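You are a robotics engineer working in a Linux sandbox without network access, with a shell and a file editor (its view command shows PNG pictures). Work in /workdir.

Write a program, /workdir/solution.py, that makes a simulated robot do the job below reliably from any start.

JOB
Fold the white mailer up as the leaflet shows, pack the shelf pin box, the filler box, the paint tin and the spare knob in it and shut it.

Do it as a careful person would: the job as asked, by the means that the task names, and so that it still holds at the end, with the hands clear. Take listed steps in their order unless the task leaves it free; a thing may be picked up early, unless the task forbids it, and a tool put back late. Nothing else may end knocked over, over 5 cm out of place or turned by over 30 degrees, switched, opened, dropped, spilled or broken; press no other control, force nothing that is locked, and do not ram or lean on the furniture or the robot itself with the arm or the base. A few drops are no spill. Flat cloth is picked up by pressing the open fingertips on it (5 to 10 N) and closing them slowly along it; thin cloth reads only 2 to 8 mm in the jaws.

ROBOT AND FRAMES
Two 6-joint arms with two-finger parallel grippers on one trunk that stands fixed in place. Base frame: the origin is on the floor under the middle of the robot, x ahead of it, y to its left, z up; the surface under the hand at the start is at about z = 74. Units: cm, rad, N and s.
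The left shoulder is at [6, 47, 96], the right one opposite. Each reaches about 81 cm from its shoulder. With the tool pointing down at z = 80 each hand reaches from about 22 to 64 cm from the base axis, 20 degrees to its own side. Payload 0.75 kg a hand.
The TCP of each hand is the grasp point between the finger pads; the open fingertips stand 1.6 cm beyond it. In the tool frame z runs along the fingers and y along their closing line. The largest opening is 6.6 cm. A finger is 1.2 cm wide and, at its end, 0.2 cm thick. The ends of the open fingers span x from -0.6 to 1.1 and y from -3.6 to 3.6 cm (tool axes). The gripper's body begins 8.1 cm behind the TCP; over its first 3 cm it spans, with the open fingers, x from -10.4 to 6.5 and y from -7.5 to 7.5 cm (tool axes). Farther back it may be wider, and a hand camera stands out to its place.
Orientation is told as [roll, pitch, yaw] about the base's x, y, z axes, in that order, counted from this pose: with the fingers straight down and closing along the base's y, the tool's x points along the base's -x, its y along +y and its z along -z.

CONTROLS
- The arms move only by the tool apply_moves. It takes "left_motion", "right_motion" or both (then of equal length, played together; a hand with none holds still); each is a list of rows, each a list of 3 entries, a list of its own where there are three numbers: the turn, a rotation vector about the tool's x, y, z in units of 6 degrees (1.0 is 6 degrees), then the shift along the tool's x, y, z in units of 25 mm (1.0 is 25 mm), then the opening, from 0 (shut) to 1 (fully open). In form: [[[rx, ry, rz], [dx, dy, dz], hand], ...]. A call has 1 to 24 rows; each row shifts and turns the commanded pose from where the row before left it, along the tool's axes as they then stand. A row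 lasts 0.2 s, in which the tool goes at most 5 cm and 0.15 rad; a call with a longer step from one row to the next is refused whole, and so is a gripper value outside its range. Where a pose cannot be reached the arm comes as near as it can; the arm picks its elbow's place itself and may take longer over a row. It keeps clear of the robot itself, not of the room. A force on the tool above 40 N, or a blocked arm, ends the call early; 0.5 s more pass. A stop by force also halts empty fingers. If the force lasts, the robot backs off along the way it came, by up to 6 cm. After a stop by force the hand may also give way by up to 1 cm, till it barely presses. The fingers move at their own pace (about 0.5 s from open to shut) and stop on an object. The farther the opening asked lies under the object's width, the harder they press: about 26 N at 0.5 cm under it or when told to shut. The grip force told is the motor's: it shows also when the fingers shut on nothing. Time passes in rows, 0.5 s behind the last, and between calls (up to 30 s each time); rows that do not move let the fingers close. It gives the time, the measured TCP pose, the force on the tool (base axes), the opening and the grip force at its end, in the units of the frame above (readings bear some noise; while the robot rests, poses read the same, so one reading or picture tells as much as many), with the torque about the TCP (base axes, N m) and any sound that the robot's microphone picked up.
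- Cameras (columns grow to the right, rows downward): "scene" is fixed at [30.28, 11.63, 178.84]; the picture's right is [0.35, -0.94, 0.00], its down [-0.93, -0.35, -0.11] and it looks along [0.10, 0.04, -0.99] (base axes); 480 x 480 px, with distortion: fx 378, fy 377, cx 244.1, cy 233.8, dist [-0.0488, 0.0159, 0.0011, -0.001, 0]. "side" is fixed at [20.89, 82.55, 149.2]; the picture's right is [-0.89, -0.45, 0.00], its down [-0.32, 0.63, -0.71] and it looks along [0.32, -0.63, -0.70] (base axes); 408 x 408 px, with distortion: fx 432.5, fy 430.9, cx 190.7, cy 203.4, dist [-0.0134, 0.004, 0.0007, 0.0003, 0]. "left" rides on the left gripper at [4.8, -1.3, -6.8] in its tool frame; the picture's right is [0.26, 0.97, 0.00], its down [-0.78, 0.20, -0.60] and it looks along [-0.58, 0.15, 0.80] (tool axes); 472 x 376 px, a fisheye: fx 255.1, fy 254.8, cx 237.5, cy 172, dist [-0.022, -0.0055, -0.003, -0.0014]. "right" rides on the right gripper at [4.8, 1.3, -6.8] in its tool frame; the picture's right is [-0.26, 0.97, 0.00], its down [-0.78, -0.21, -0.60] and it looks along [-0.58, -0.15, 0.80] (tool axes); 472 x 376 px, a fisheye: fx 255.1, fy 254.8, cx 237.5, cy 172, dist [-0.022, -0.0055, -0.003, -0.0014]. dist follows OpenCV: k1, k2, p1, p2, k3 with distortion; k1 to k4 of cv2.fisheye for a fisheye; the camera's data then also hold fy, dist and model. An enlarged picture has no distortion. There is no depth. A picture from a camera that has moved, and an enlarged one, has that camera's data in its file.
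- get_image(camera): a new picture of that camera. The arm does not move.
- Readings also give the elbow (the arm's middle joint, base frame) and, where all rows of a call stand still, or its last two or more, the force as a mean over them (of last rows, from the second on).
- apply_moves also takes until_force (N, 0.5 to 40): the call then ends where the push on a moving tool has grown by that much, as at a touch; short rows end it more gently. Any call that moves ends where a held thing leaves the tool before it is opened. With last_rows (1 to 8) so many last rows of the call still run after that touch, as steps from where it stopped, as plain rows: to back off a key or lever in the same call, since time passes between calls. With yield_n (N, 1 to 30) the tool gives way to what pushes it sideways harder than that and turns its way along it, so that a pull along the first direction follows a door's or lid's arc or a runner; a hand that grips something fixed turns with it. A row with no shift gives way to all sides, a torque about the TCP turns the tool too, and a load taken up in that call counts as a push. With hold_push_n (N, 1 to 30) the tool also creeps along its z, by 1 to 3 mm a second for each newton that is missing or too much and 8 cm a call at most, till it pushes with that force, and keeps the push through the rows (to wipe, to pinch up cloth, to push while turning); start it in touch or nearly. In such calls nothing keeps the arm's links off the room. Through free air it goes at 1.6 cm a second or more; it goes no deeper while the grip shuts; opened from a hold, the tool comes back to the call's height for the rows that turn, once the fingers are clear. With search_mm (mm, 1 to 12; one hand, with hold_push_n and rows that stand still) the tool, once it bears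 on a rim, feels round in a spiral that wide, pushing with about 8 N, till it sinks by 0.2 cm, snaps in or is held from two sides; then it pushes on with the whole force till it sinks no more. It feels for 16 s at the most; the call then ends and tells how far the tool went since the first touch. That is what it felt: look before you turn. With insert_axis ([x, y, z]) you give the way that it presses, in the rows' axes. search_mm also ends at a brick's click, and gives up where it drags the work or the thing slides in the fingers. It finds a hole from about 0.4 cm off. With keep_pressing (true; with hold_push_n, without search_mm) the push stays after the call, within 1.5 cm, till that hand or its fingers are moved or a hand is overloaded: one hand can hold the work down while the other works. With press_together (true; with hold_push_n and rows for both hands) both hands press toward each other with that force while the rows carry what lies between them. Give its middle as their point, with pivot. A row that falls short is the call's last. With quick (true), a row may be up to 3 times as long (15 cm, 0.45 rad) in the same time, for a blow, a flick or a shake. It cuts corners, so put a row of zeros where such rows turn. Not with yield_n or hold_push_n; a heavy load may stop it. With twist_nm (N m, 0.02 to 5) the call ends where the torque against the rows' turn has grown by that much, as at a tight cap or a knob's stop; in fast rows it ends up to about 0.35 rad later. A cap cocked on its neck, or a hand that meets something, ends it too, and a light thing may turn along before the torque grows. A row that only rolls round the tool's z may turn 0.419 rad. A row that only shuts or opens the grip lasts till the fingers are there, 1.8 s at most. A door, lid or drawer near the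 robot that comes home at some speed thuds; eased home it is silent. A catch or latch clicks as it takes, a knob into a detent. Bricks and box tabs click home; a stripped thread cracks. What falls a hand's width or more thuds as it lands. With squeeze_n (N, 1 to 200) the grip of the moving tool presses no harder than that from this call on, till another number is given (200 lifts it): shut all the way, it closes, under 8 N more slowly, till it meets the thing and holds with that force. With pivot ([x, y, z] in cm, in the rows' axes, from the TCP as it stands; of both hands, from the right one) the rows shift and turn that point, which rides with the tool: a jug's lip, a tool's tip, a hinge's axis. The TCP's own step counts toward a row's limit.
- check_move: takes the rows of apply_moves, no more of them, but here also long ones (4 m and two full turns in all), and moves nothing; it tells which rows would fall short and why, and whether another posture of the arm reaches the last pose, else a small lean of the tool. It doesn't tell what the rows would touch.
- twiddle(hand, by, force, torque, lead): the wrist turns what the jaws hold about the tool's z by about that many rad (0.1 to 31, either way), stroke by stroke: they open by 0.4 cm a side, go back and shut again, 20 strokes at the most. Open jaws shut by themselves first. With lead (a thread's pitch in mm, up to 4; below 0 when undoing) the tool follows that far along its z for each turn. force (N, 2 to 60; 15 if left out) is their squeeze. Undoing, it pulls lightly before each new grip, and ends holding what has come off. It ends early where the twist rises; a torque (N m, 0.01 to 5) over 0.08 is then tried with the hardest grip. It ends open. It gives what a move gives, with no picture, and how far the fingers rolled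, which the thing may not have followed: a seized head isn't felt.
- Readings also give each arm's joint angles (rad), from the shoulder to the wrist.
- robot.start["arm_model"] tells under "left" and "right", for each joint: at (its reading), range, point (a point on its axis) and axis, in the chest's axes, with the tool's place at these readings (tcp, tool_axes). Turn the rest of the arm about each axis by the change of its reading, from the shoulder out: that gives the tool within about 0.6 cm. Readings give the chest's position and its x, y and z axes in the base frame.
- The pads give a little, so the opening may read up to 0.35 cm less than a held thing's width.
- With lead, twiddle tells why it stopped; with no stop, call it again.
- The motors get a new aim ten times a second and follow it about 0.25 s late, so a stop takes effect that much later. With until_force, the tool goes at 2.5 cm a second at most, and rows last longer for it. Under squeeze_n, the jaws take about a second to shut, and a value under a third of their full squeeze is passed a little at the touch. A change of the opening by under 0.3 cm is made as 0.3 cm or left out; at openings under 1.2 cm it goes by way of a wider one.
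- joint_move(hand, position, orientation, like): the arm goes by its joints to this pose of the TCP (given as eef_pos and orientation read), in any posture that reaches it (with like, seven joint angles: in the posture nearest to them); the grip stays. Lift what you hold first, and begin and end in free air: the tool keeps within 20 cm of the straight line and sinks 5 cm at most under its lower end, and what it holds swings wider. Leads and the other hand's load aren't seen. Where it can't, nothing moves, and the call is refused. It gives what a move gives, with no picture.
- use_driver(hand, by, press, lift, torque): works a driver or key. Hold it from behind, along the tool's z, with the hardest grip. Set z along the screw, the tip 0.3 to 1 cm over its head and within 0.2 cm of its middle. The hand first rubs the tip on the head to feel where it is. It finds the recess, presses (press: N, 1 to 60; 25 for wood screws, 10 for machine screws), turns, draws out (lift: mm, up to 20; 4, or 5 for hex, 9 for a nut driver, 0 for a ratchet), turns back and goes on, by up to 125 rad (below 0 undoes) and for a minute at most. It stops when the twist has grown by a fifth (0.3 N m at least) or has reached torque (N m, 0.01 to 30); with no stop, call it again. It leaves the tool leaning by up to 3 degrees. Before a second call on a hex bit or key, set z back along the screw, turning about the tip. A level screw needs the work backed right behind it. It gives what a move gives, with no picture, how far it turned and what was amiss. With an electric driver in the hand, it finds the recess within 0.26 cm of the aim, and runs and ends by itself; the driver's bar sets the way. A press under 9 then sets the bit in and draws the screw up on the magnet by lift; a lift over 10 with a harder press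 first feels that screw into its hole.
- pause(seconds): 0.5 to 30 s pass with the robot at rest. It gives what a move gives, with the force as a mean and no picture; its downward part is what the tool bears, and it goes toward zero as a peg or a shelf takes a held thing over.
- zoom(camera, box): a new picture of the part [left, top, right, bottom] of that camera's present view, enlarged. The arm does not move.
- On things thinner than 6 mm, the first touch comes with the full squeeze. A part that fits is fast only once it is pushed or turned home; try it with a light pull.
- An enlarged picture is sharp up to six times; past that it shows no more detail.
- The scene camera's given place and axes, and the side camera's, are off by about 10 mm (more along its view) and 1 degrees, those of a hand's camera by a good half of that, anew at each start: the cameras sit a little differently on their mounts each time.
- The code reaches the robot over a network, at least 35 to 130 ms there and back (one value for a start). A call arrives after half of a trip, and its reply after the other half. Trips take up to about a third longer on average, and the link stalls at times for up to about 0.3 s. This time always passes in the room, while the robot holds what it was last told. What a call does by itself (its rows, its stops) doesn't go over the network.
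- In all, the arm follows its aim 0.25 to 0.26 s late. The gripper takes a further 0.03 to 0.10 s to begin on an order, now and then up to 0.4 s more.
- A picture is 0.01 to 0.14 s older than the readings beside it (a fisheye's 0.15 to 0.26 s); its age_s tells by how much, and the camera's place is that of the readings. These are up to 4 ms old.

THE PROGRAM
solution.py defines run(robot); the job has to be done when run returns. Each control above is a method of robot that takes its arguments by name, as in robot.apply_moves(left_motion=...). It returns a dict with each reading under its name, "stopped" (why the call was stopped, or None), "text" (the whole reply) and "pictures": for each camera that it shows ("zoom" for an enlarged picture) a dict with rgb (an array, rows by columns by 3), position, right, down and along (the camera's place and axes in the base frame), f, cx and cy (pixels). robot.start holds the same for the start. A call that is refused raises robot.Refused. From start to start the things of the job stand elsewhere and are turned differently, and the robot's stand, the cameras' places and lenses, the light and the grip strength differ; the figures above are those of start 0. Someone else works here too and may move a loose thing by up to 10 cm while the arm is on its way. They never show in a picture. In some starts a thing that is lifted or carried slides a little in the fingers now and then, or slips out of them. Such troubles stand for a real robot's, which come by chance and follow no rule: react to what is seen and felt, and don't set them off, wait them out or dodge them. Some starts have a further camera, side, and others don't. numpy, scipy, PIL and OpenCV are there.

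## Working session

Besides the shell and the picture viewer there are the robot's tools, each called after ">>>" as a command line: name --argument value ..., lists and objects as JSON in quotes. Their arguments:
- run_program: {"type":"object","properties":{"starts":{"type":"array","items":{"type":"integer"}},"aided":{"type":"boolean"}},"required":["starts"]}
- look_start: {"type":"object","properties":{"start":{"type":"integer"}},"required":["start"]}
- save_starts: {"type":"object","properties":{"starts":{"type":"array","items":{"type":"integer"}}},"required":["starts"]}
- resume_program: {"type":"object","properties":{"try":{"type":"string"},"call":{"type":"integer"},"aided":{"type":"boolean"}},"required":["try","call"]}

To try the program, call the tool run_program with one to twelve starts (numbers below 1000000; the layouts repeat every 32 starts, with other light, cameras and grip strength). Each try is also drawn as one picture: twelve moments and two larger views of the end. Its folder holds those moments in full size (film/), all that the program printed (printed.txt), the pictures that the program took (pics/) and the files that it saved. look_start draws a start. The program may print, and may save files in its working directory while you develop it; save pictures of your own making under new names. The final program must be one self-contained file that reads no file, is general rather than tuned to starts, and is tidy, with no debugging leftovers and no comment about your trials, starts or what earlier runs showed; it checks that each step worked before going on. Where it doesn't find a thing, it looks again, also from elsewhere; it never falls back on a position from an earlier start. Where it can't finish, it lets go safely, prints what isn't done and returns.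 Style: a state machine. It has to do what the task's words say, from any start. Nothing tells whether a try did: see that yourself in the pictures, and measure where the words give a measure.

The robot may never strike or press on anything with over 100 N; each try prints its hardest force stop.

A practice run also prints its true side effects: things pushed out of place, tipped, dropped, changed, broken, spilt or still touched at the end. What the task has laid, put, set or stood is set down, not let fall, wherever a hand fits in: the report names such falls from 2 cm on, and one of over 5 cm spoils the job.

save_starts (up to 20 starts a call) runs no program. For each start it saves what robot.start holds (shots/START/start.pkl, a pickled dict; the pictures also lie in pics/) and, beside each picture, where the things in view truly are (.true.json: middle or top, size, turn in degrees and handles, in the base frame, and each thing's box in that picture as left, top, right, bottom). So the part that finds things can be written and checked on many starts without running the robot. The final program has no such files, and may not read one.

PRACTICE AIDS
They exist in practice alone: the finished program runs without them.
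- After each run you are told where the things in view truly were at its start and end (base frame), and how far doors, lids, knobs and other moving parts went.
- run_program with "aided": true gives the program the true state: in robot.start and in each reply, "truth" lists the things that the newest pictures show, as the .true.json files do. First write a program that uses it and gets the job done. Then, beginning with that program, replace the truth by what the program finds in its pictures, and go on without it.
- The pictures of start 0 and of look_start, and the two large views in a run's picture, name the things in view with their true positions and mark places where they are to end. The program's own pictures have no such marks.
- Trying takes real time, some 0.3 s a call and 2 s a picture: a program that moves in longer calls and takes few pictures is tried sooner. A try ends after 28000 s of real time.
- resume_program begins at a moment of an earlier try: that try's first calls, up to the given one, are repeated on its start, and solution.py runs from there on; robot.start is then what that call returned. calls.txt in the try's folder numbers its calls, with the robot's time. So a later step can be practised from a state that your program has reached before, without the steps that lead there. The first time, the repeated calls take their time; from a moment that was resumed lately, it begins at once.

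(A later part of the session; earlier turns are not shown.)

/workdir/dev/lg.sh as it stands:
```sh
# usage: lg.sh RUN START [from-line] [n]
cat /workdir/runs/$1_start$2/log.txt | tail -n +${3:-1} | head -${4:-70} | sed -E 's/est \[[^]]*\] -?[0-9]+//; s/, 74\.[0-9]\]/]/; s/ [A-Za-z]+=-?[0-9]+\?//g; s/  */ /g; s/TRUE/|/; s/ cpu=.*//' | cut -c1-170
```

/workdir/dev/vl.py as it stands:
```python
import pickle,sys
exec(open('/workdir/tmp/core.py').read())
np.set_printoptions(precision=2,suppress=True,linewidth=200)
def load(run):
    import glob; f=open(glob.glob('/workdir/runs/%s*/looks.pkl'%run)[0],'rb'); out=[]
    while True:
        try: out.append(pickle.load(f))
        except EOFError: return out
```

```bash
cd /workdir && cat src/40_arm.py
```

```text
# ---------------------------------------------------------------- driving an arm

STIFFNESS = np.array([43, 265, 227, 10.4, 37, 10.4])
BACKLASH = -np.array([.15, .07, .15, .3, .17, .38]) * DEG


class Trouble(Exception):
    """A step went wrong in a way that calls for letting go and looking again."""


class Unseen(Trouble):
    """A picture does not show the mailer as it was expected."""


def servo_lag(q, heading):
    """How far the joints rest from their command, by weight and by friction against their last heading."""
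    hand = (spin(1, q[1] + q[2]) @ spin(2, q[3]) @ spin(1, q[4]))[0, 2]
    elbow = np.sin(q[1] + q[2]) + .35 * hand
    shoulder = elbow + 1.3 * np.sin(q[1] + CRANK)
    weight = np.array([0, 11.5 * shoulder, 16 * elbow - 4.5, 0, 4 * hand, 0])
    return 1e-3 * (weight - heading * np.array([5.2, 2 + 5.7 * shoulder, 6.5, 2, 1, 4]))


class Arm:
    """Moves one arm by joint aims, leading the command by what the soft joints lag."""

    def __init__(self, robot, side):
        self.robot, self.side = robot, side
        self.offset = np.zeros(6)    # the joints' true angles less their readings
        self.trim = np.zeros(6)      # what the last picture showed beyond that
        self.bias = np.zeros(6)      # the lag that the model misses
        self.heading = np.zeros(6)
        self.push = 0.               # downward force, in N
        self.leaning = False         # keeps the big joints' friction lead as it is
        self.gripping = False
        self.seen = False
        self.clicks = 0
        self.read(robot.start)
        self.grip = min(self.gap, OPEN)
        self.mount = self.sample = None

    def read(self, reply):
        R = Rotation.from_euler('xyz', reply[self.side + '_orientation']).as_matrix() @ DOWN
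        self.reading = pose(R, reply[self.side + '_eef_pos'] + R @ TIP)
        self.wrist = 1 if reply[self.side + '_joint angles'][5] > 0 else -1
        self.q = inverse(self.side, self.reading, self.wrist)
        self.gap = reply[self.side + '_opening']
        self.force = np.array(reply[self.side + '_wrist_force'])
        self.clicks += ''.join(re.findall(r'heard:.*', reply.get('text', ''))).count('click')

    def swing(self, q):
        """Goes by the joints, which also gives the arm a known command."""
        T = forward(self.side, q)
        angles = Rotation.from_matrix(T[:3, :3] @ DOWN).as_euler('xyz')
        self.read(self.robot.joint_move(hand=self.side, position=apply(T, [-TIP])[0].tolist(),
                                        orientation=angles.tolist(), like=np.insert(q, 2, 0).tolist()))
        self.command, self.aim, self.heading, self.bias = T, self.q.copy(), np.zeros(6), np.zeros(6)

    def resync(self):
        self.swing(inverse(self.side, shift(z=1) @ self.reading, self.wrist))

    def cross(self, q, gap):
        """Goes to joint angles through free air, swinging where the wrist passes its straight position."""
        if q[4] * self.aim[4] < 0:
            near, far = (self.aim + (q - self.aim) * np.clip((s * STRAIGHT * self.wrist - self.aim[4]) / (q[4] - self.aim[4]), 0, 1)
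                         for s in (1, -1))
            self.follow([near], gap, speed=4.5, turn=.14)
            self.swing(far)
        self.follow([q], gap, speed=4.5, turn=.14)

    def links(self):
        return self.q + BACKLASH * self.heading

    def pose(self):
        """Where the hand truly is, as well as is known."""
        return nudged(forward(self.side, self.links() + self.offset), self.trim)

    def aimed_pose(self):
        return nudged(forward(self.side, self.aim + self.offset), self.trim)

    def aim_for(self, T, wrist=None):
        return inverse(self.side, nudged(T, -self.trim), wrist or self.wrist) - self.offset

    def learn_lag(self):
        self.bias += wrap(self.links() - self.aim)

    def settle(self, within=.35):
        """Makes up for what the hand, in free air, has come to rest off its aim."""
        if np.linalg.norm(gap_between(self.pose(), self.aimed_pose())[:3]) > within:
            self.learn_lag()
            self.follow([self.aim] * 2)

    def commanded(self, q, last):
        step = q - last
        step[:3] *= not self.leaning
        self.heading = np.clip(self.heading + step / .001, -1, 1)
        lead = -BACKLASH * self.heading - servo_lag(q, self.heading) - self.bias
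        return forward(self.side, q + lead - tip_jacobian(self.side, q)[2] * self.push / 100 / STIFFNESS)

    def follow(self, aims, gaps=None, push=None, speed=2., turn=.1, **options):
        """Goes through joint aims, at most speed (cm) and turn (rad) a row, with these jaw gaps and pushes."""
        gaps = np.broadcast_to(self.grip if gaps is None else gaps, len(aims))
        pushes = np.broadcast_to(self.push if push is None else push, len(aims))
        if joint_room(np.array(aims)).min() < -.17:
            raise Trouble('a pose is out of reach')
        targets = []
        for q, gap, self.push in zip(aims, gaps, pushes):
            q0, gap0 = self.aim, self.grip
            way = forward(self.side, np.linspace(q0, q, 9))
            steps = np.array([gap_between(a, b) for a, b in zip(way, way[1:])])
            n = int(8 * max(np.linalg.norm(steps[:, :3], axis=1).max() / speed,
                            np.linalg.norm(steps[:, 3:], axis=1).max() / turn)) + 1
            for f in (np.arange(n) + 1) / n:
                target = self.commanded(q0 + f * (q - q0), self.aim)
                self.aim, self.grip = q0 + f * (q - q0), gap0 + f * (gap - gap0)
                targets.append((target, self.grip))
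        self.play(targets, options)

    def play(self, targets, options):
        """Sends commanded poses and gaps as rows; it goes on after card has left fingers that were not to hold it."""
        while targets:
            rows, done = [], []
            for k, (target, gap) in enumerate(targets):
                way = between(self.command, target, 4.6, .145)
                if len(rows) + len(way) > 24:
                    break
                for T in way:
                    step = shift(*TIP) @ inv(self.command) @ T @ shift(*-TIP)
                    rows.append([(rotvec(step[:3, :3]) / (6 * DEG)).tolist(), (step[:3, 3] / 2.5).tolist(),
                                 float(np.clip(gap / OPEN, 0, 1))])
                    self.command = T
                    done.append(k + 1)
            reply = self.robot.apply_moves(**{self.side + '_motion': rows}, **options)
            self.read(reply)
            why, row = reply['stopped'], len(rows)
            if why:
                self.command = self.reading
                if self.gripping or 'left the tool' not in why:
                    self.push, self.leaning, self.gripping, self.aim = 0., False, False, self.links()
                    raise Trouble(why)
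                row = min(row, int(next(iter(re.findall(r'row (\d+)', why)), row)))
            targets = targets[max(done[row - 1] - bool(why), 1):]

    def trace(self, poses, gaps=None, **options):
        """Goes through poses in the base frame."""
        self.follow(self.aim_for(np.array(poses)), gaps, **options)

    def line(self, T, gap=None, **options):
        way = between(self.aimed_pose(), T, options.get('speed', 2.) * .95, options.get('turn', .1) * .95)
        self.trace(way, np.linspace(self.grip, self.grip if gap is None else gap, len(way) + 1)[1:], **options)

    def jaws(self, gap, squeeze=200, rows=3):
        self.follow([self.aim] * rows, gap, squeeze_n=squeeze)

    def wait(self, seconds):
        self.read(self.robot.pause(seconds=seconds))

    def calibrate(self):
        self.resync()
        self.jaws(OPEN)
        self.sample = self.picture()
        self.mount = find_mount(self.sample, self.side, self.gap)

    def picture(self):
        return self.robot.get_image(camera=self.side)['pictures'][self.side]

    def outline(self):
        return arm_outline(self.side, self.q + self.offset, self.gap)


# ---------------------------------------------------------------- keeping track of the mailer

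LEAST_SHARE = .5    # of the edges that a picture should show


class Tracker:
    """Estimates the mailer's place and folds, and the arms' joint offsets, from the hand cameras."""

    def __init__(self, arms):
        self.arms = arms
        self.x = np.zeros(16)    # the mailer's x, y, yaw and height, then each arm's offsets
        self.P = np.diag(np.r_[1, 1, 1, .2, np.tile(np.array([.6, .6, .8, 1.5, 1.5, 1.5]) * DEG, 2)] ** 2)
        self.angles = dict.fromkeys(NAMES[1:], 0.)
        self.doubt = dict.fromkeys(NAMES[1:], .3)
        self.slide = np.zeros(3)
        self.rival = {}       # other folds that the last stroke may have left
        self.locked = set()   # creases that the closed sides hold fast

    @property
    def spot(self):
        return self.x[:3]

    @property
    def frame(self):
        return shift(z=self.x[3]) @ on_table(self.x[:3])

    def disturb(self, cm, degrees, spot=None):
        """The mailer may have slid and turned by about this much."""
        if spot is not None:
            self.x[:3] = spot
        self.slide = np.hypot(self.slide, [cm, cm, degrees * DEG])

    def expect(self, angles, doubt):
        for name in set(angles) - self.locked:
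            self.angles[name], self.doubt[name] = angles[name], doubt

    def lock(self, angles):
        self.expect(angles, 1)
        self.locked |= set(angles)

    def hand(self, arm):
        return inv(self.frame) @ arm.pose()

    def prior(self, arm, hand, folds=()):
        loose = np.r_[[.5] * 3, [1.3 * DEG] * 3] * (1 if arm.seen else 2)
        spread = np.r_[self.slide + 1e-3, loose, np.array(list(self.doubt.values())) * DEG]
        return hand @ arm.mount, hand[:3, 3], {**self.angles, **dict(folds)}, spread

    def fit(self, arm, picture):
        fitters = [EdgeFit(picture, *self.prior(arm, self.hand(arm), folds)) for folds in [{}, self.rival][:1 + bool(self.rival)]]
        return max([(fitter, fitter.solve()) for fitter in fitters], key=lambda pair: pair[1]['score'] if pair[1] else -np.inf)

    def look(self, arm, wide=False):
        """Takes a picture with this hand and, if the mailer is recognised in it, updates everything."""
        picture = arm.picture()
        if wide:
            view = TopView(picture, arm.pose() @ arm.mount)
            spot, score = view.find(view.white, faces(self.angles), self.spot, 9, self.spot[2] + np.arange(-15, 16, 3) * DEG)
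            if score > .25:
                self.x[:3], self.slide = spot, np.array([1, 1, 3 * DEG])
        fitter, fit = self.fit(arm, picture)
        if fit is None or fit['share'] < LEAST_SHARE or fit['good'].sum() < 25:
            return False
        move, angles = fitter.state(fit['z'])
        for name, sd in zip(NAMES[1:], np.sqrt(np.diag(fit['covariance'])[9:]) / DEG):
            measured = sd < .5 * self.doubt[name]
            self.expect({name: angles[name]}, max(1.5 * sd, .3 + .01 * angles[name]) if measured else self.doubt[name])
        self.rival = {}
        hand = self.hand(arm)
        A = np.c_[np.array([[1, 0, 0, 0, 0, 0], [0, 1, 0, 0, 0, 0], [-hand[1, 3], hand[0, 3], 0, 0, 0, 1]]).T, np.eye(6)]
        self.update(arm, move @ hand, A @ fit['covariance'][:9, :9] @ A.T)
        return True

    def update(self, arm, hand, noise):
        own = slice(4, 10) if arm.side == 'left' else slice(10, 16)

        def predicted(x):
            return inv(shift(z=x[3]) @ on_table(x[:3])) @ forward(arm.side, arm.links() + x[own])

        self.P[:3, :3] += np.diag(self.slide ** 2)
        now = predicted(self.x)
        H = np.stack([gap_between(now, predicted(self.x + e)) / 1e-5 for e in 1e-5 * np.eye(16)], 1)
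        S = H @ self.P @ H.T + noise + np.diag(np.r_[[.2] * 3, [.5 * DEG] * 3] ** 2)
        gain = self.P @ H.T @ np.linalg.inv(S)
        self.x += gain @ gap_between(now, hand)
        self.P -= gain @ H @ self.P
        self.slide = np.zeros(3)
        self.arms['left'].offset, self.arms['right'].offset = self.x[4:10].copy(), self.x[10:].copy()
        arm.trim = gap_between(forward(arm.side, arm.links() + arm.offset), self.frame @ hand)
        arm.seen = True
```

View /workdir/runs/058_start3/m1.png

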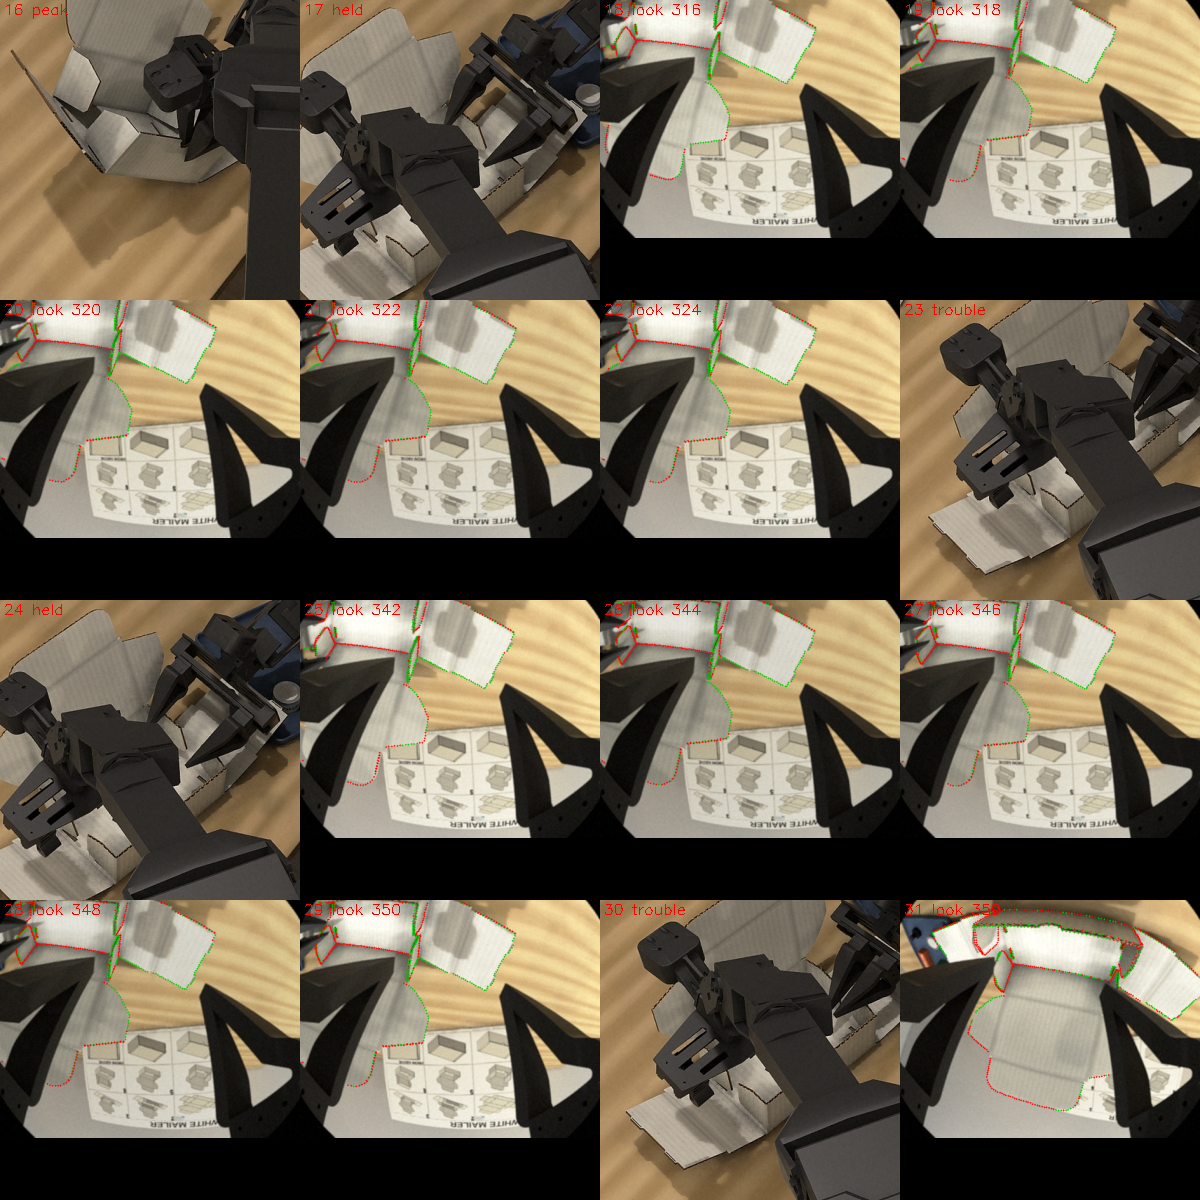

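View /workdir/runs/058_start14/m.png

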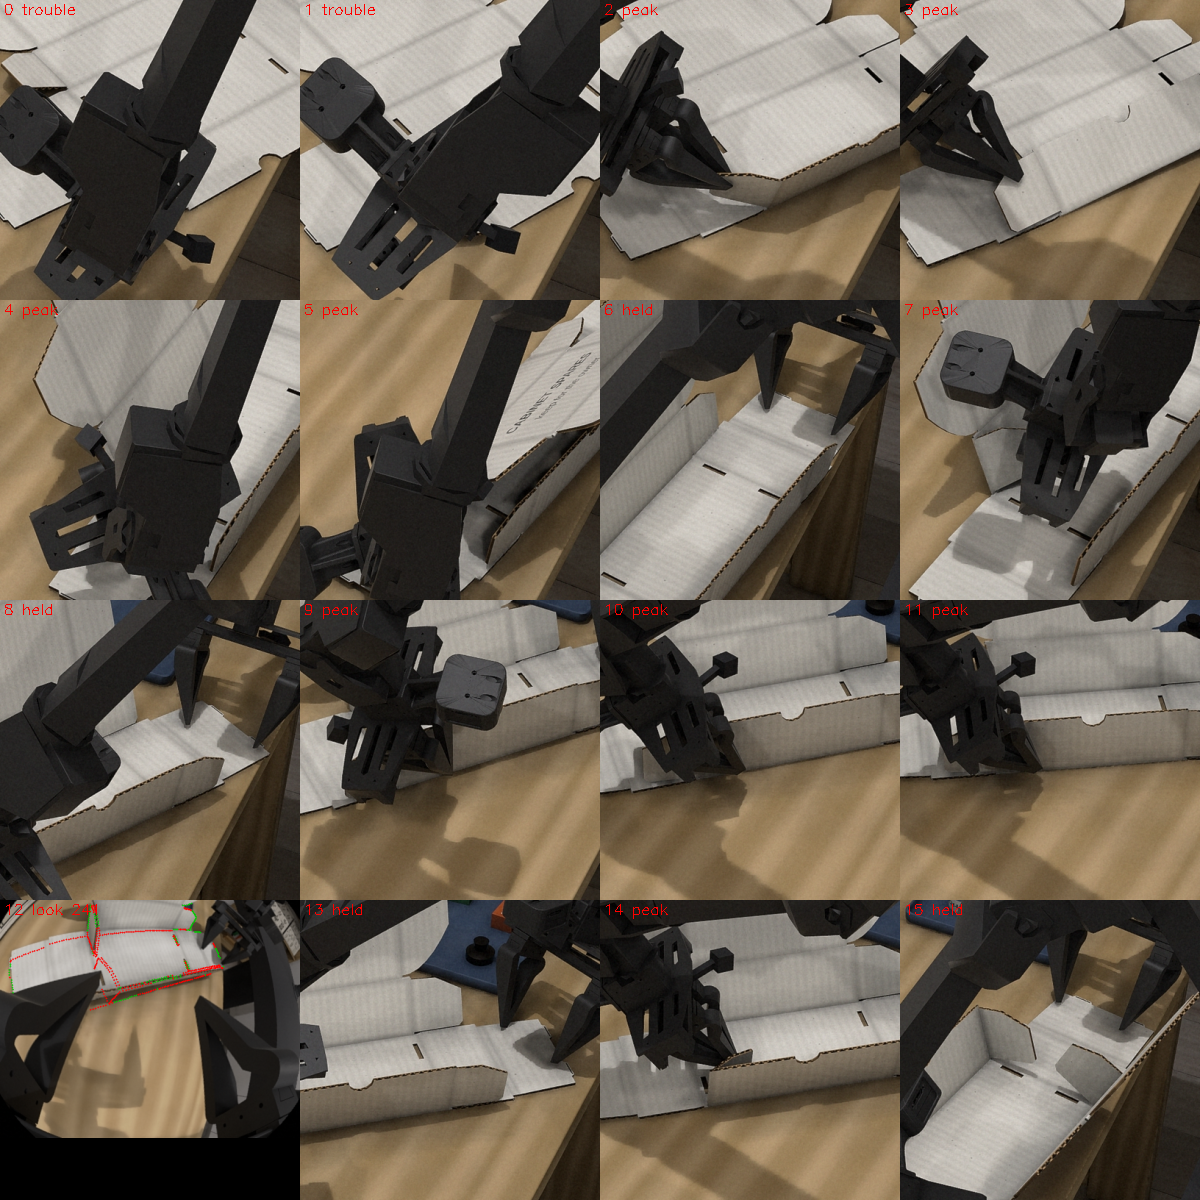

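```bash
cd /workdir && for s in 14 21 8; do echo == $s; sh dev/lg.sh 058 $s 1 400 | awk '/STATE turn_ears/{p=1} /STATE close_sides/{p=0} p' | grep -E "stroke .* ear|peak|held" | cut -c1-120; done; sh dev/lg.sh 058 8 1 400 | awk '/STATE close_sides/{p=1} p' | sed -n '16,40p'; cat dev/off.py dev/s1.py
```

```text
== 14
 stroke back ear L {'beL': 88, 'B': 77} w1 m0.17
 held@183 gap 6.59 Fz 19 | [35.0, 31.8] -98 beL=5
 peak@187 gap 0.00 Fz 4 | [35.0, 31.8] -98 B=69 feL=3 beL=149
 stroke front ear L {'feL': 88, 'F': 76} w-1 m0.22
 held@210 gap 6.59 Fz 18 | [41.7, 26.6] -120 F=80 feL=3
 peak@214 gap 0.00 Fz 2 | [44.1, 24.4] -129 F=90 feL=4 beL=87
 stroke front ear L {'feL': 88, 'F': 78} w1 m0.18
 peak@227 gap 0.00 Fz 3 | [46.1, 21.9] -137 F=92 feL=7 beL=87
 stroke front ear L {'feL': 88, 'F': 78} w1 m0.19
 peak@237 gap 0.00 Fz 3 | [47.6, 19.0] -146 F=91 feL=5 beL=87
 stroke front ear L {'feL': 88, 'F': 78} w1 m0.20
 held@263 gap 6.59 Fz 19 | [47.9, 24.6] -140 F=80 feL=4
 peak@268 gap 0.00 Fz 2 | [48.0, 24.6] -140 F=74 feL=149 beL=87
 stroke back ear R {'beR': 88, 'B': 65} w1 m0.21
 held@291 gap 6.59 Fz 20 | [35.8, 30.5] 80 feL=87 beL=87
 peak@295 gap 0.00 Fz -5 | [35.8, 30.5] 80 B=68 beR=151
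 stroke front ear R {'feR': 88, 'F': 68} w1 m0.21
 peak@304 gap 0.00 Fz -4 | [32.6, 31.3] 90 F=92 feL=87 beL=87 beR=88
== 21
 stroke back ear L {'beL': 88, 'B': 76} w-1 m0.20
 held@172 gap 6.59 Fz 22 | [44.5, 23.6] -120 beL=2
 peak@176 gap 0.00 Fz 3 | [44.6, 23.5] -120 B=69 feL=3 beL=143
 stroke front ear L {'feL': 88, 'F': 77} w1 m0.29
 peak@187 gap 0.00 Fz -4 | [47.4, 20.9] -130 F=93 feL=6 beL=83
 stroke front ear L {'feL': 88, 'F': 77} w1 m0.25
 held@215 gap 6.59 Fz 23 | [47.2, 20.7] -130 F=82 feL=6
 peak@219 gap 0.00 Fz 3 | [47.2, 20.7] -130 F=73 feL=152 beL=83
 stroke back ear R {'beR': 88, 'B': 65} w1 m0.25
 held@243 gap 6.59 Fz 23 | [37.5, 21.8] 80 feL=88 beL=83
 peak@247 gap 0.00 Fz -5 | [37.7, 21.7] 80 B=69 feL=88 beL=83 beR=157
 stroke front ear R {'feR': 88, 'F': 68} w1 m0.26
 peak@256 gap 0.00 Fz -5 | [35.0, 22.7] 88 F=93 feL=88 beL=83 beR=92
== 8
 stroke back ear R {'beR': 88, 'B': 76} w-1 m0.16
 held@173 gap 6.60 Fz 22 | [40.8, 26.6] 90 beR=4
 peak@177 gap 0.00 Fz -4 | [40.9, 26.6] 89 B=70 beR=155
 stroke front ear R {'feR': 88, 'F': 73} w1 m0.19
 peak@189 gap 0.00 Fz -6 | [40.9, 26.7] 89 F=75 feR=158 beR=91
 stroke back ear L {'beL': 88, 'B': 66} w1 m0.17
 held@213 gap 6.60 Fz 19 | [44.5, 27.8] -110 feR=92 beR=90
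 peak@217 gap 0.00 Fz 3 | [44.4, 27.8] -110 B=65 beL=157
 stroke front ear L {'feL': 88, 'F': 68} w1 m0.17
 peak@226 gap 0.00 Fz 3 | [44.6, 27.8] -111 F=73 B=65 feL=157 beL=92 beR=90
 look259l 0.67/192 | [44.6, 27.9] -111 F=83 B=67 feL=91 beL=91 oL=24 feR=92 beR=90 oR=25
 look265l 0.68/184 | [44.3, 17.6] -112 F=82 B=67 feL=91 beL=91 oL=24 feR=92 beR=90 oR=25
 look267l 0.77/224 | [44.3, 17.6] -112 F=82 B=67 feL=91 beL=91 oL=24
 look269r 0.72/191 | [44.3, 17.6] -112 feL=91 feR=92 beR=90 oR=25
 held@274 gap 6.52 Fz 26 | [44.3, 17.6] -112 F=92 B=59 feR=91 beR=89 oR=22
 look275l 0.58/153 F=82~1 B=66~1 oR=25~1 | [44.3, 17.6] -112 F=92 B=59 feR=91 beR=89 oR=22
 look277l 0.68/209 oR=25~1 | [44.3, 17.6] -112 F=93 B=78 feR=91 beR=91 oR=21
 look279l 0.69/208 oR=25~1 | [44.3, 17.6] -112 F=93 B=79 feR=91 beR=91 oR=20
 look281l 0.71/208 oR=25~1 | [44.3, 17.6] -112 F=93 B=81 feR=91 beR=90 oR=20
 look283l 0.70/206 oR=25~1 | [44.3, 17.6] -112 F=93 B=82 feR=91 beR=91 oR=20
Trouble while closing the sides: the walls do not stand upright
 at roll < close_sides < step Trouble
 trouble@285 gap 6.56 Fz -5 | [44.3, 17.6] -111 tilt 1 F=92 B=84 feR=91 beR=91 oR=20
STATE close_sides t=598 n=285
 look292l 0.63/239 feR=90~3 | [44.3, 17.6] -111 F=68 B=80 feL=91 beL=91 feR=85 beR=90
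 look294l 0.70/199 | [44.3, 17.6] -111 F=68 B=80 feL=91 beL=91 oL=24
 look296r 0.75/197 | [44.3, 17.6] -111 feL=91 feR=85 beR=90 oR=20
 held@301 gap 6.56 Fz 29 | [44.3, 17.6] -111 F=73 B=78 feR=86 beR=91 oR=20
 look302l 0.67/178 F=68~1 | [44.3, 17.6] -111 F=73 B=78 feR=86 beR=91 oR=20
 look304l 0.69/214 oR=21~1 | [44.3, 17.6] -111 F=92 B=80 feR=84 beR=90 oR=14
 look306l 0.69/212 oR=21~1 | [44.3, 17.6] -111 F=92 B=80 feR=85 beR=90 oR=13
 look308l 0.71/213 oR=21~1 | [44.3, 17.6] -111 tilt 1 F=92 B=80 feR=85 beR=90 oR=15
 look310l 0.71/214 oR=21~1 | [44.3, 17.6] -111 tilt 1 F=92 B=80 feR=85 beR=90 oR=15
Trouble while closing the sides: the walls do not stand upright
 at roll < close_sides < step Trouble
exec(open('/workdir/dev/vl.py').read())
import json,os,time
FORMED={'front':89,'back':89,**{k+' '+n:v for n in 'LR' for k,v in(('outer',90),('top',88),('inner',92),('front ear',90),('back ear',90))}}
def job(n,cls,angles={}):
    st=pickle.load(open(f'/workdir/shots/{n}/start.pkl','rb')); T={t['name']:t for t in json.load(open(f'/workdir/shots/{n}/pics/000_scene.true.json'))['things']}
    r=type('R',(),dict(start=st))(); j=cls(r); P=st['pictures']['scene']; M=T['white mailer']; j.box.x[:3]=[*M['centre'][:2],M['yaw']*DEG]
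    j.room=Room(TopView(P,camera_pose(P)),j.box.spot,j.box.angles); j.box.expect(angles,1); j.items=make_items()
    for it in j.items: t=T[it.name]; it.frame=shift(z=.4)@on_table([*t['centre'][:2],t['yaw']*DEG])
    if 'shallow blue tray' in T: t=T['shallow blue tray']; j.room.tray=np.array([*t['centre'][:2],t['yaw']*DEG])
    return j
def load(d,n=None):
    import glob
    f=open((glob.glob('/workdir/runs/%s*'%d) if isinstance(d,str) else ['/workdir/tmp/d%d'%d])[0]+'/states.pkl','rb')
    while True:
        try: k,v=pickle.load(f)
        except EOFError: break
        if k=='room': room=v
        else:
            S=v
            if k==n: break
    j=Job(type('R',(),dict(start=pickle.load(open('/workdir/shots/0/start.pkl','rb'))))()); j.__dict__.update(S['j']); j.box.__dict__.update(S['box']); j.room=Room.__new__(Room); j.room.__dict__.update(room); j.truth=S['truth']
    for i,d in zip(j.items,S['items']): i.__dict__.update(d)
    for k,a in j.arms.items(): a.__dict__.update(S['arms'][k]); a.sample=j.robot.start['pictures'][k]
    print('spot',j.box.spot/[1,1,DEG],'front',j.room.front,'tray',j.room.tray[:2],'leaflet',j.room.tall[:,:2].min(0),j.room.tall[:,1].max(),{''.join(w[0] for w in k.split()):round(v) for k,v in j.box.angles.items() if abs(v)>1 and k not in j.box.locked}); return j
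def show(tag,w):
    print(tag,(w>.1).sum(),' '.join('%d:%d'%(y,c) for y,c in zip(range(-180,180,10),(w>.1).sum((0,1))) if c), *((SPOTS[w>.1].min(0)[:2],SPOTS[w>.1].max(0)[:2]) if (w>.1).any() else ''))
exec(open('/workdir/dev/vl.py').read())
import glob
f=open(glob.glob('/workdir/runs/%s*'%sys.argv[1])[0]+'/states.pkl','rb'); a,b=map(int,sys.argv[2:4]); side=(sys.argv+['left'])[4]
while True:
    try: k,S=pickle.load(f)
    except EOFError: break
    if k!='room' and a<=k<=b:
        A=Arm.__new__(Arm); A.__dict__.update(S['arms'][side]); t=S['truth']['white mailer']; Fr=inv(on_table([*t['centre'][:2],t['yaw']*DEG]))
        print(k,'aim',(Fr@A.aimed_pose())[:3,3].round(2),'servo',gap_between(Fr@A.aimed_pose(),Fr@A.pose())[:3].round(2),'trim',A.trim[:3].round(2),'h %.2f'%S['box']['x'][3],A.force.round())
```

```bash
cd /workdir && cat src/50_plan.py && sed -n '95,220p' src/10_kin.py
```

```text
# ---------------------------------------------------------------- planning

HAND_FRONT = 19.5    # no hand may come nearer to the robot's stand
ARM_RADIUS = 3.5


class Stroke:
    """A hand's way in the mailer's frame: poses, jaw gaps, the mailer's folds at each, and what the fingers may touch."""

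    def __init__(self, poses, gaps, shapes, touch=(), **details):
        self.wrist = 1
        self.holds = None    # poses in which the right hand may hold the mailer meanwhile
        self.rest = {}       # the folds that the stroke should leave
        self.poses = np.array(poses)
        self.gaps = np.broadcast_to(gaps, len(poses))
        self.shapes = shapes if isinstance(shapes, list) else [shapes] * len(poses)
        self.touch = touch
        self.keys = np.unique(np.linspace(0, len(poses) - 1, 14).round().astype(int))
        self.__dict__.update(details)

    def other_wrist(self):
        twin = copy.copy(self)
        twin.wrist = -self.wrist
        return twin

    def clearance(self, side):
        """How far the hand keeps from the table and from the card that it is not meant to touch."""
        untouched = ~np.isin(CARD_OWNER, [INDEX[name] for name in self.touch])
        least = apply(self.poses, body_corners(side))[..., 2].min()
        for k in self.keys:
            points = apply(inv(self.poses[k]), card(self.shapes[k]))
            least = min(least, body_distance(side, points).min() - HALF,
                        finger_distance(points[untouched], self.gaps[k]).min() - HALF + .5)
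        return least


def stand_room(side, T):
    """How far hands at these poses keep from the robot's own stand."""
    corners = np.insert(np.vstack([body_corners(side), finger_corners(OPEN)]), 3, 1, 1)
    x, z = (corners @ T[..., axis, :].reshape(-1, 4).T for axis in (0, 2))
    return np.maximum(x - HAND_FRONT, z - 104).min(0).reshape(T.shape[:-2])


def reach_margin(side, poses, wrist):
    """How well an arm can follow poses (..., k, 4, 4) without a jump; positive if it can."""
    q = inverse(side, poses, wrist)
    margin = np.minimum(joint_room(q), stand_room(side, poses) / 20).min(-1)
    return np.where(abs(np.diff(q, axis=-2)).max((-1, -2), initial=0) < 1.2, margin, -1)


def arm_distance(side, q, points):
    elbow, wrist = elbow_and_wrist(side, q)
    return np.minimum(segment_distance(elbow, wrist, points).min(-1),
                      segment_distance(0 * elbow + SHOULDER[side], elbow, points).min(-1)) - ARM_RADIUS


def free_distance(side, q, gap, points):
    """How far the whole arm, at each of the joint angles q, keeps from the points and the table."""
    T = forward(side, q)
    local = apply(inv(T), points)
    lowest = apply(T, np.vstack([body_corners(side), finger_corners(gap)]))[..., 2].min(-1) - TABLE
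    return np.min([body_distance(side, local).min(-1), finger_distance(local, gap).min(-1),
                   arm_distance(side, q, points), lowest, stand_room(side, T) + 2.5], 0)


def route(side, start, goal, gap, points, want, rng):
    """Joint angles that lead from start to goal clear of the points; None if no way is found."""
    ends = free_distance(side, np.array([start, goal]), gap, points)
    tips = forward(side, np.array([start, goal]))

    def clear(way):
        steps = np.vstack([np.linspace(a, b, int(abs(b - a) @ [25, 25, 20, 10, 10, 6]) + 6) for a, b in zip(way, way[1:])])
        for q in (steps[5::16], steps[3::4], steps):
            near = np.linalg.norm(forward(side, q)[:, None, :3, 3] - tips[:, :3, 3], axis=-1)
            need = np.minimum(want, (ends - .15 + .15 * np.maximum(near - 4 * (ends < .6), 0)).min(1)) + 3 * (abs(q[:, 4]) < STRAIGHT - .1)
            if (free_distance(side, q, gap, points) < need).any():
                return False
        return True

    if clear([start, goal]):
        return [goal]
    ways = []
    for size in np.repeat([4, 8, 13, 20, 28], 60):
        vias = [nudged(T @ shift(z=-rng.uniform(0, size / 2)),
                       np.r_[rng.normal(0, size / 4, 2), rng.uniform(0, size), rng.normal(0, size / 100, 3)]) for T in tips]
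        vias = np.array([inverse(side, T, np.sign(q[4])) for T, q in zip(vias, (start, goal))])
        ways += [np.array([start, *v, goal]) for v in (vias, vias[:1], vias[1:]) if joint_room(v).min() > -.05]
    ways.sort(key=lambda way: np.linalg.norm(np.diff(way, axis=0) * [4, 4, 3, 1, 1.5, .7], axis=1).sum())
    return next((list(way[1:]) for way in ways if clear(way)), None)


SPOTS = np.stack(np.meshgrid(np.arange(26., 59, 2), np.arange(6., 63, 2), np.arange(-180, 180, 10) * DEG, indexing='ij'), -1)
SPOT_FRAMES = on_table(SPOTS)


def spot_cell(spot):
    cell = np.round((spot - SPOTS[0, 0, 0]) / [2, 2, 10 * DEG]).astype(int)
    return (*np.clip(cell[:2], 0, np.array(SPOTS.shape[:2]) - 1), cell[2] % SPOTS.shape[2])


def spread_from(start, cost, q):
    """The least cost of dragging from the start cell to each cell, and each cell's step back."""
    steps = [(i, j, k) for i in (-1, 0, 1) for j in (-1, 0, 1) for k in (-1, 0, 1) if i or j or k]
    prices = []
    for step in steps:
        price = cost * np.linalg.norm(step) + np.where(abs(q - np.roll(q, step, (0, 1, 2))).max(-1) < 1, 0, np.inf)
        if step[0]:
            price[0 if step[0] > 0 else -1] = np.inf
        if step[1]:
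            price[:, 0 if step[1] > 0 else -1] = np.inf
        prices.append(price)
    total, back = np.full(cost.shape, np.inf), np.zeros(cost.shape + (3,), int)
    total[start], changed = 0, True
    while changed:
        changed = False
        for step, price in zip(steps, prices):
            offer = np.roll(total, step, (0, 1, 2)) + price
            better = offer < total - 1e-6
            total[better], back[better] = offer[better], step
            changed |= better.any()
    return total, back
    """The shift and the turn, in the outer axes, that take pose A to pose B."""
    return np.r_[B[:3, 3] - A[:3, 3], rotvec(B[:3, :3] @ A[:3, :3].T)]


def nudged(T, d):
    return pose(rot(d[3:]) @ T[..., :3, :3], T[..., :3, 3] + d[:3])


def between(A, B, step=1.5, turn=8 * DEG):
    """Poses on the straight way from A (left out) to B."""
    d = gap_between(A, B)
    n = int(max(np.linalg.norm(d[:3]) / step, np.linalg.norm(d[3:]) / turn)) + 1
    return [nudged(A, d * (k + 1) / n) for k in range(n)]


FLIP = pose(spin(2, np.pi))


# ---------------------------------------------------------------- the arms' kinematics

SHOULDER = {'left': np.array([6., 47., 96.]), 'right': np.array([6., -47., 96.])}
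UPPER, CRANK, FORE = np.hypot(5.955, 30), np.arctan2(5.955, 30), 30.
TIP = np.array([.3, 0, 1.6])
HAND = TIP + 19.98 * EZ
DOWN = np.diag([-1., 1., -1.])
JOINT_LOW = np.array([-2.9, -1.7, .55, -2.9, -1.72, -2.9])
JOINT_HIGH = np.array([2.9, 1.17, 2.95, 2.9, 2.1, 2.9])
STRAIGHT = .2    # a wrist bent by less cannot follow a path
OPEN = 6.59
FLANK = np.array([1.14, 0, -3.2])    # where the fingers' sides lie on an edge


def elbow_and_wrist(side, q):
    heading = np.stack([np.cos(q[..., 0]), np.sin(q[..., 0]), 0 * q[..., 0]], -1)
    a, b = q[..., 1:2] + CRANK, q[..., 1:2] + q[..., 2:3]
    elbow = SHOULDER[side] + UPPER * (np.sin(a) * heading + np.cos(a) * EZ)
    return elbow, elbow + FORE * (np.sin(b) * heading + np.cos(b) * EZ)


def forward(side, q):
    R = (spin(2, q[..., 0]) @ spin(1, q[..., 1] + q[..., 2]) @ spin(2, q[..., 3])
         @ spin(1, q[..., 4]) @ spin(2, q[..., 5]))
    return pose(R, elbow_and_wrist(side, q)[1] + R @ HAND)


def inverse(side, T, wrist=1):
    """The joint angles for a pose, with the wrist bent down (1) or up (-1); the arm is stretched toward one too far."""
    d = T[..., :3, 3] - T[..., :3, :3] @ HAND - SHOULDER[side]
    waist = np.arctan2(d[..., 1], d[..., 0])
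    bend = np.arccos(np.clip(((d ** 2).sum(-1) - UPPER ** 2 - FORE ** 2) / (2 * UPPER * FORE), -1, 1))
    lean = (np.arctan2(np.hypot(d[..., 0], d[..., 1]), d[..., 2])
            - np.arctan2(FORE * np.sin(bend), UPPER + FORE * np.cos(bend)))
    M = np.swapaxes(spin(2, waist) @ spin(1, lean + bend), -1, -2) @ T[..., :3, :3]
    return np.stack([waist, lean - CRANK, bend + CRANK, np.arctan2(wrist * M[..., 1, 2], wrist * M[..., 0, 2]),
                     wrist * np.arccos(np.clip(M[..., 2, 2], -1, 1)),
                     np.arctan2(wrist * M[..., 2, 1], -wrist * M[..., 2, 0])], -1)


def joint_room(q):
    """How far the joints are from the ends of their useful ranges."""
    return np.minimum(np.minimum(q - JOINT_LOW, JOINT_HIGH - q).min(-1), abs(q[..., 4]) - STRAIGHT)


def tip_jacobian(side, q):
    return (forward(side, q + 1e-5 * np.eye(6))[:, :3, 3] - forward(side, q)[:3, 3]).T / 1e-5


# ---------------------------------------------------------------- the hand's shape

def hand_boxes(side):
    """Rail, depth camera, its bracket, hand camera and wrist, as low and high corners."""
    y = (-2.6, 0) if side == 'left' else (0, 2.6)
    return np.array([[(-2.8, -7.5, -12.1), (1.7, 7.5, -9.7)], [(-10.7, -2.2, -14.6), (-5.8, 2.2, -10.9)],
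                     [(-6, -2, -16), (0, 2, -12)], [(3.2, y[0], -11.1), (6.2, y[1], -8.4)],
                     [(-3.5, -3.5, -23), (3, 3.5, -12)]])


def outside(x, y, z):
    """The signed distance from a box, given how far a point lies beyond its faces in three directions."""
    return (np.sqrt(np.maximum(x, 0) ** 2 + np.maximum(y, 0) ** 2 + np.maximum(z, 0) ** 2)
            + np.minimum(np.maximum(np.maximum(x, y), z), 0))


def columns(points):
    return np.ascontiguousarray(np.moveaxis(points, -1, 0), np.float32)


def body_distance(side, points):
    """From points in the hand's frame to the hand without its fingers."""
    points = columns(points)
    return np.min([outside(*(np.maximum(low - v, v - high) for v, low, high in zip(points, *box)))
                   for box in hand_boxes(side).tolist()], 0)


def finger_distance(points, gap):
    x, y, z = columns(points)
    y, depth = abs(y) - float(gap) / 2, np.clip(-z, 0, 6.5)
    return outside(np.maximum(x - .2 * depth, -x - .35 * depth) - .5, np.maximum(.096 * depth - y, y - .2 - .42 * depth),
                   np.maximum(z, -z - 10))


@functools.lru_cache()
def body_corners(side):
    return np.array([[box[i, 0], box[j, 1], box[k, 2]] for box in hand_boxes(side)
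                     for i in (0, 1) for j in (0, 1) for k in (0, 1)])


def finger_corners(gap):
    return np.array([[x, s * (gap / 2 + y), z] for s in (1, -1)
                     for x, y, z in ((-.5, 0, 0), (.5, 0, 0), (-2.2, 2.9, -6.5), (1.5, 2.9, -6.5))])


def arm_outline(side, q, gap):
    """Points on an arm and its hand, for the other arm to keep clear of."""
    elbow, wrist = elbow_and_wrist(side, q)
    corners = np.vstack([body_corners(side), finger_corners(gap)])
    spine = np.vstack([np.linspace(SHOULDER[side], elbow, 8), np.linspace(elbow, wrist, 10)])
    return np.vstack([apply(forward(side, q), corners), *(spine + 4 * e for e in np.vstack([np.eye(3), -np.eye(3)]))])


def segment_distance(a, b, points):
    length = np.linalg.norm(b - a, axis=-1, keepdims=True)
    way = (b - a) / length
    along = way @ points.T - dot(a, way)
    square = (points ** 2).sum(1) - 2 * a @ points.T + dot(a, a)
    return np.sqrt(abs(square - along ** 2 + (along - np.clip(along, 0, length)) ** 2))
```

```bash
cd /workdir && export OMP_NUM_THREADS=1; for side in right left; do python dev/s1.py 058_start21 240 259 $side; echo; done;  python dev/s1.py 058_start14 206 240 right; python dev/s1.py 058_start14 206 268 left | grep -E "^(211|214|224|227|234|237|264|268)"; grep -E "^ *(25[1-8]) " runs/058_start21/calls.txt | cut -c1-200
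```

```text
240 aim [-18.74  -0.15   3.8 ] servo [-0.02  0.28 -0.16] trim [-0.02 -0.04  0.08] h -0.18 [-6. -9.  2.]
243 aim [-18.84  -0.51   0.29] servo [-0.17 -0.45  0.89] trim [-0.02 -0.04  0.08] h -0.18 [-6. -9. 23.]
244 aim [-18.83  -0.49   0.29] servo [-0.17 -0.45  0.89] trim [-0.02 -0.04  0.08] h -0.18 [-6. -9. 23.]
247 aim [-18.76  -0.28   0.29] servo [-0.17 -0.45  0.89] trim [-0.02 -0.04  0.08] h -0.18 [-6. -9. 23.]
250 aim [-18.76  -0.28   0.28] servo [-0.17 -0.45  0.89] trim [-0.02 -0.04  0.08] h -0.19 [-6. -9. 23.]
250 aim [-18.76  -0.28   0.28] servo [-0.17 -0.45  0.89] trim [-0.02 -0.04  0.08] h -0.19 [-6. -9. 23.]
253 aim [-18.76  -0.28   0.28] servo [-0.17 -0.45  0.89] trim [-0.02 -0.04  0.08] h -0.19 [-6. -9. 23.]
256 aim [-19.53  -0.4    0.28] servo [-0.23 -0.42  0.89] trim [-0.02 -0.04  0.08] h -0.19 [-6. -9. 23.]
259 aim [-19.53  -0.26   0.27] servo [-0.24 -0.42  0.89] trim [-0.02 -0.04  0.08] h -0.20 [-6. -9. 23.]

240 aim [14.51  8.71  2.63] servo [ 0.14  0.34 -0.06] trim [ 0.01  0.02 -0.1 ] h -0.18 [ 7.  1. -6.]
243 aim [14.51  8.71  2.63] servo [ 0.14  0.34 -0.06] trim [ 0.01  0.02 -0.1 ] h -0.18 [ 7.  1. -6.]
244 aim [14.4   8.75  2.78] servo [ 0.14  0.34 -0.06] trim [-0.04 -0.08  0.05] h -0.18 [ 7.  1. -6.]
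247 aim [5.29 4.01 2.5 ] servo [-0.11 -0.25 -0.02] trim [-0.04 -0.08  0.05] h -0.18 [ 8. -4. -5.]
250 aim [ 2.3  -4.85 11.67] servo [-0.41 -0.07 -0.03] trim [ 0.01 -0.   -0.12] h -0.19 [-12.   6.   0.]
250 aim [ 2.3  -4.85 11.67] servo [-0.41 -0.07 -0.03] trim [ 0.01 -0.   -0.12] h -0.19 [-12.   6.   0.]
253 aim [ 11.66 -10.04   4.95] servo [ 0.36 -0.11  0.21] trim [-0.05 -0.1  -0.02] h -0.19 [3. 0. 2.]
256 aim [ 3.79 -8.12  2.46] servo [ 0.15 -0.13  0.  ] trim [-0.05 -0.1  -0.02] h -0.19 [ 5.  1. -5.]
259 aim [  1.03 -11.04  15.13] servo [-0.29  0.3  -0.21] trim [ 0.5   0.41 -0.04] h -0.20 [-1.  1. -5.]

207 aim [18.89  0.49  3.97] servo [ 0.33 -0.24  0.66] trim [-0.   -0.05  0.05] h -0.14 [-6. -9.  3.]
210 aim [18.75  0.46  0.44] servo [ 0.16 -0.    0.37] trim [-0.   -0.05  0.05] h -0.14 [-1. -4. 18.]
211 aim [18.75  0.46  0.44] servo [ 0.16 -0.    0.37] trim [-0.   -0.05  0.05] h -0.13 [-1. -4. 18.]
214 aim [18.25  0.14  0.44] servo [0.15 0.02 0.37] trim [-0.   -0.05  0.05] h -0.13 [-1. -4. 18.]
220 aim [18.23  0.02  0.44] servo [0.15 0.02 0.37] trim [-0.   -0.05  0.05] h -0.13 [-1. -4. 18.]
220 aim [18.23  0.02  0.44] servo [0.15 0.02 0.37] trim [-0.   -0.05  0.05] h -0.13 [-1. -4. 18.]
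223 aim [18.23  0.02  0.44] servo [0.15 0.02 0.37] trim [-0.   -0.05  0.05] h -0.13 [-1. -4. 18.]
227 aim [17.8  -0.5   0.44] servo [0.15 0.04 0.37] trim [-0.   -0.05  0.05] h -0.13 [-1. -4. 18.]
230 aim [17.74 -0.26  0.44] servo [0.15 0.05 0.37] trim [-0.   -0.05  0.05] h -0.13 [-1. -4. 18.]
230 aim [17.74 -0.26  0.44] servo [0.15 0.05 0.37] trim [-0.   -0.05  0.05] h -0.13 [-1. -4. 18.]
233 aim [17.74 -0.28  0.44] servo [0.15 0.05 0.37] trim [-0.   -0.05  0.05] h -0.14 [-1. -4. 18.]
237 aim [17.29 -0.97  0.44] servo [0.14 0.07 0.37] trim [-0.   -0.05  0.05] h -0.14 [-1. -4. 18.]
211 aim [-13.32  -8.31   5.03] servo [0.11 0.07 0.02] trim [ 0.    0.   -0.14] h -0.13 [ 2. -0.  3.]
214 aim [-4.84 -7.16  2.33] servo [-0.17 -0.03 -0.17] trim [ 0.    0.   -0.14] h -0.13 [-6.  2.  2.]
227 aim [-5.11 -7.11  2.27] servo [-0.27 -0.25 -0.1 ] trim [-0.05  0.13  0.06] h -0.13 [-10.   2.   3.]
237 aim [-5.26 -7.14  2.25] servo [-0.07 -0.17 -0.09] trim [-0.07  0.06  0.17] h -0.14 [-11.   3.   3.]
264 aim [-12.24  -7.68   5.56] servo [-0.08  0.    0.08] trim [ 0.03 -0.08 -0.12] h -0.14 [1. 1. 3.]
268 aim [-5.34 -3.29  2.26] servo [-0.    0.18 -0.04] trim [ 0.03 -0.08 -0.12] h -0.14 [-12.   2.   2.]
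251 518.0 s apply_moves
252 518.8 s apply_moves
253 518.8 s get_image
254 524.7 s apply_moves
255 530.3 s pause
256 530.3 s zoom
257 533.3 s apply_moves
258 537.0 s apply_moves
```

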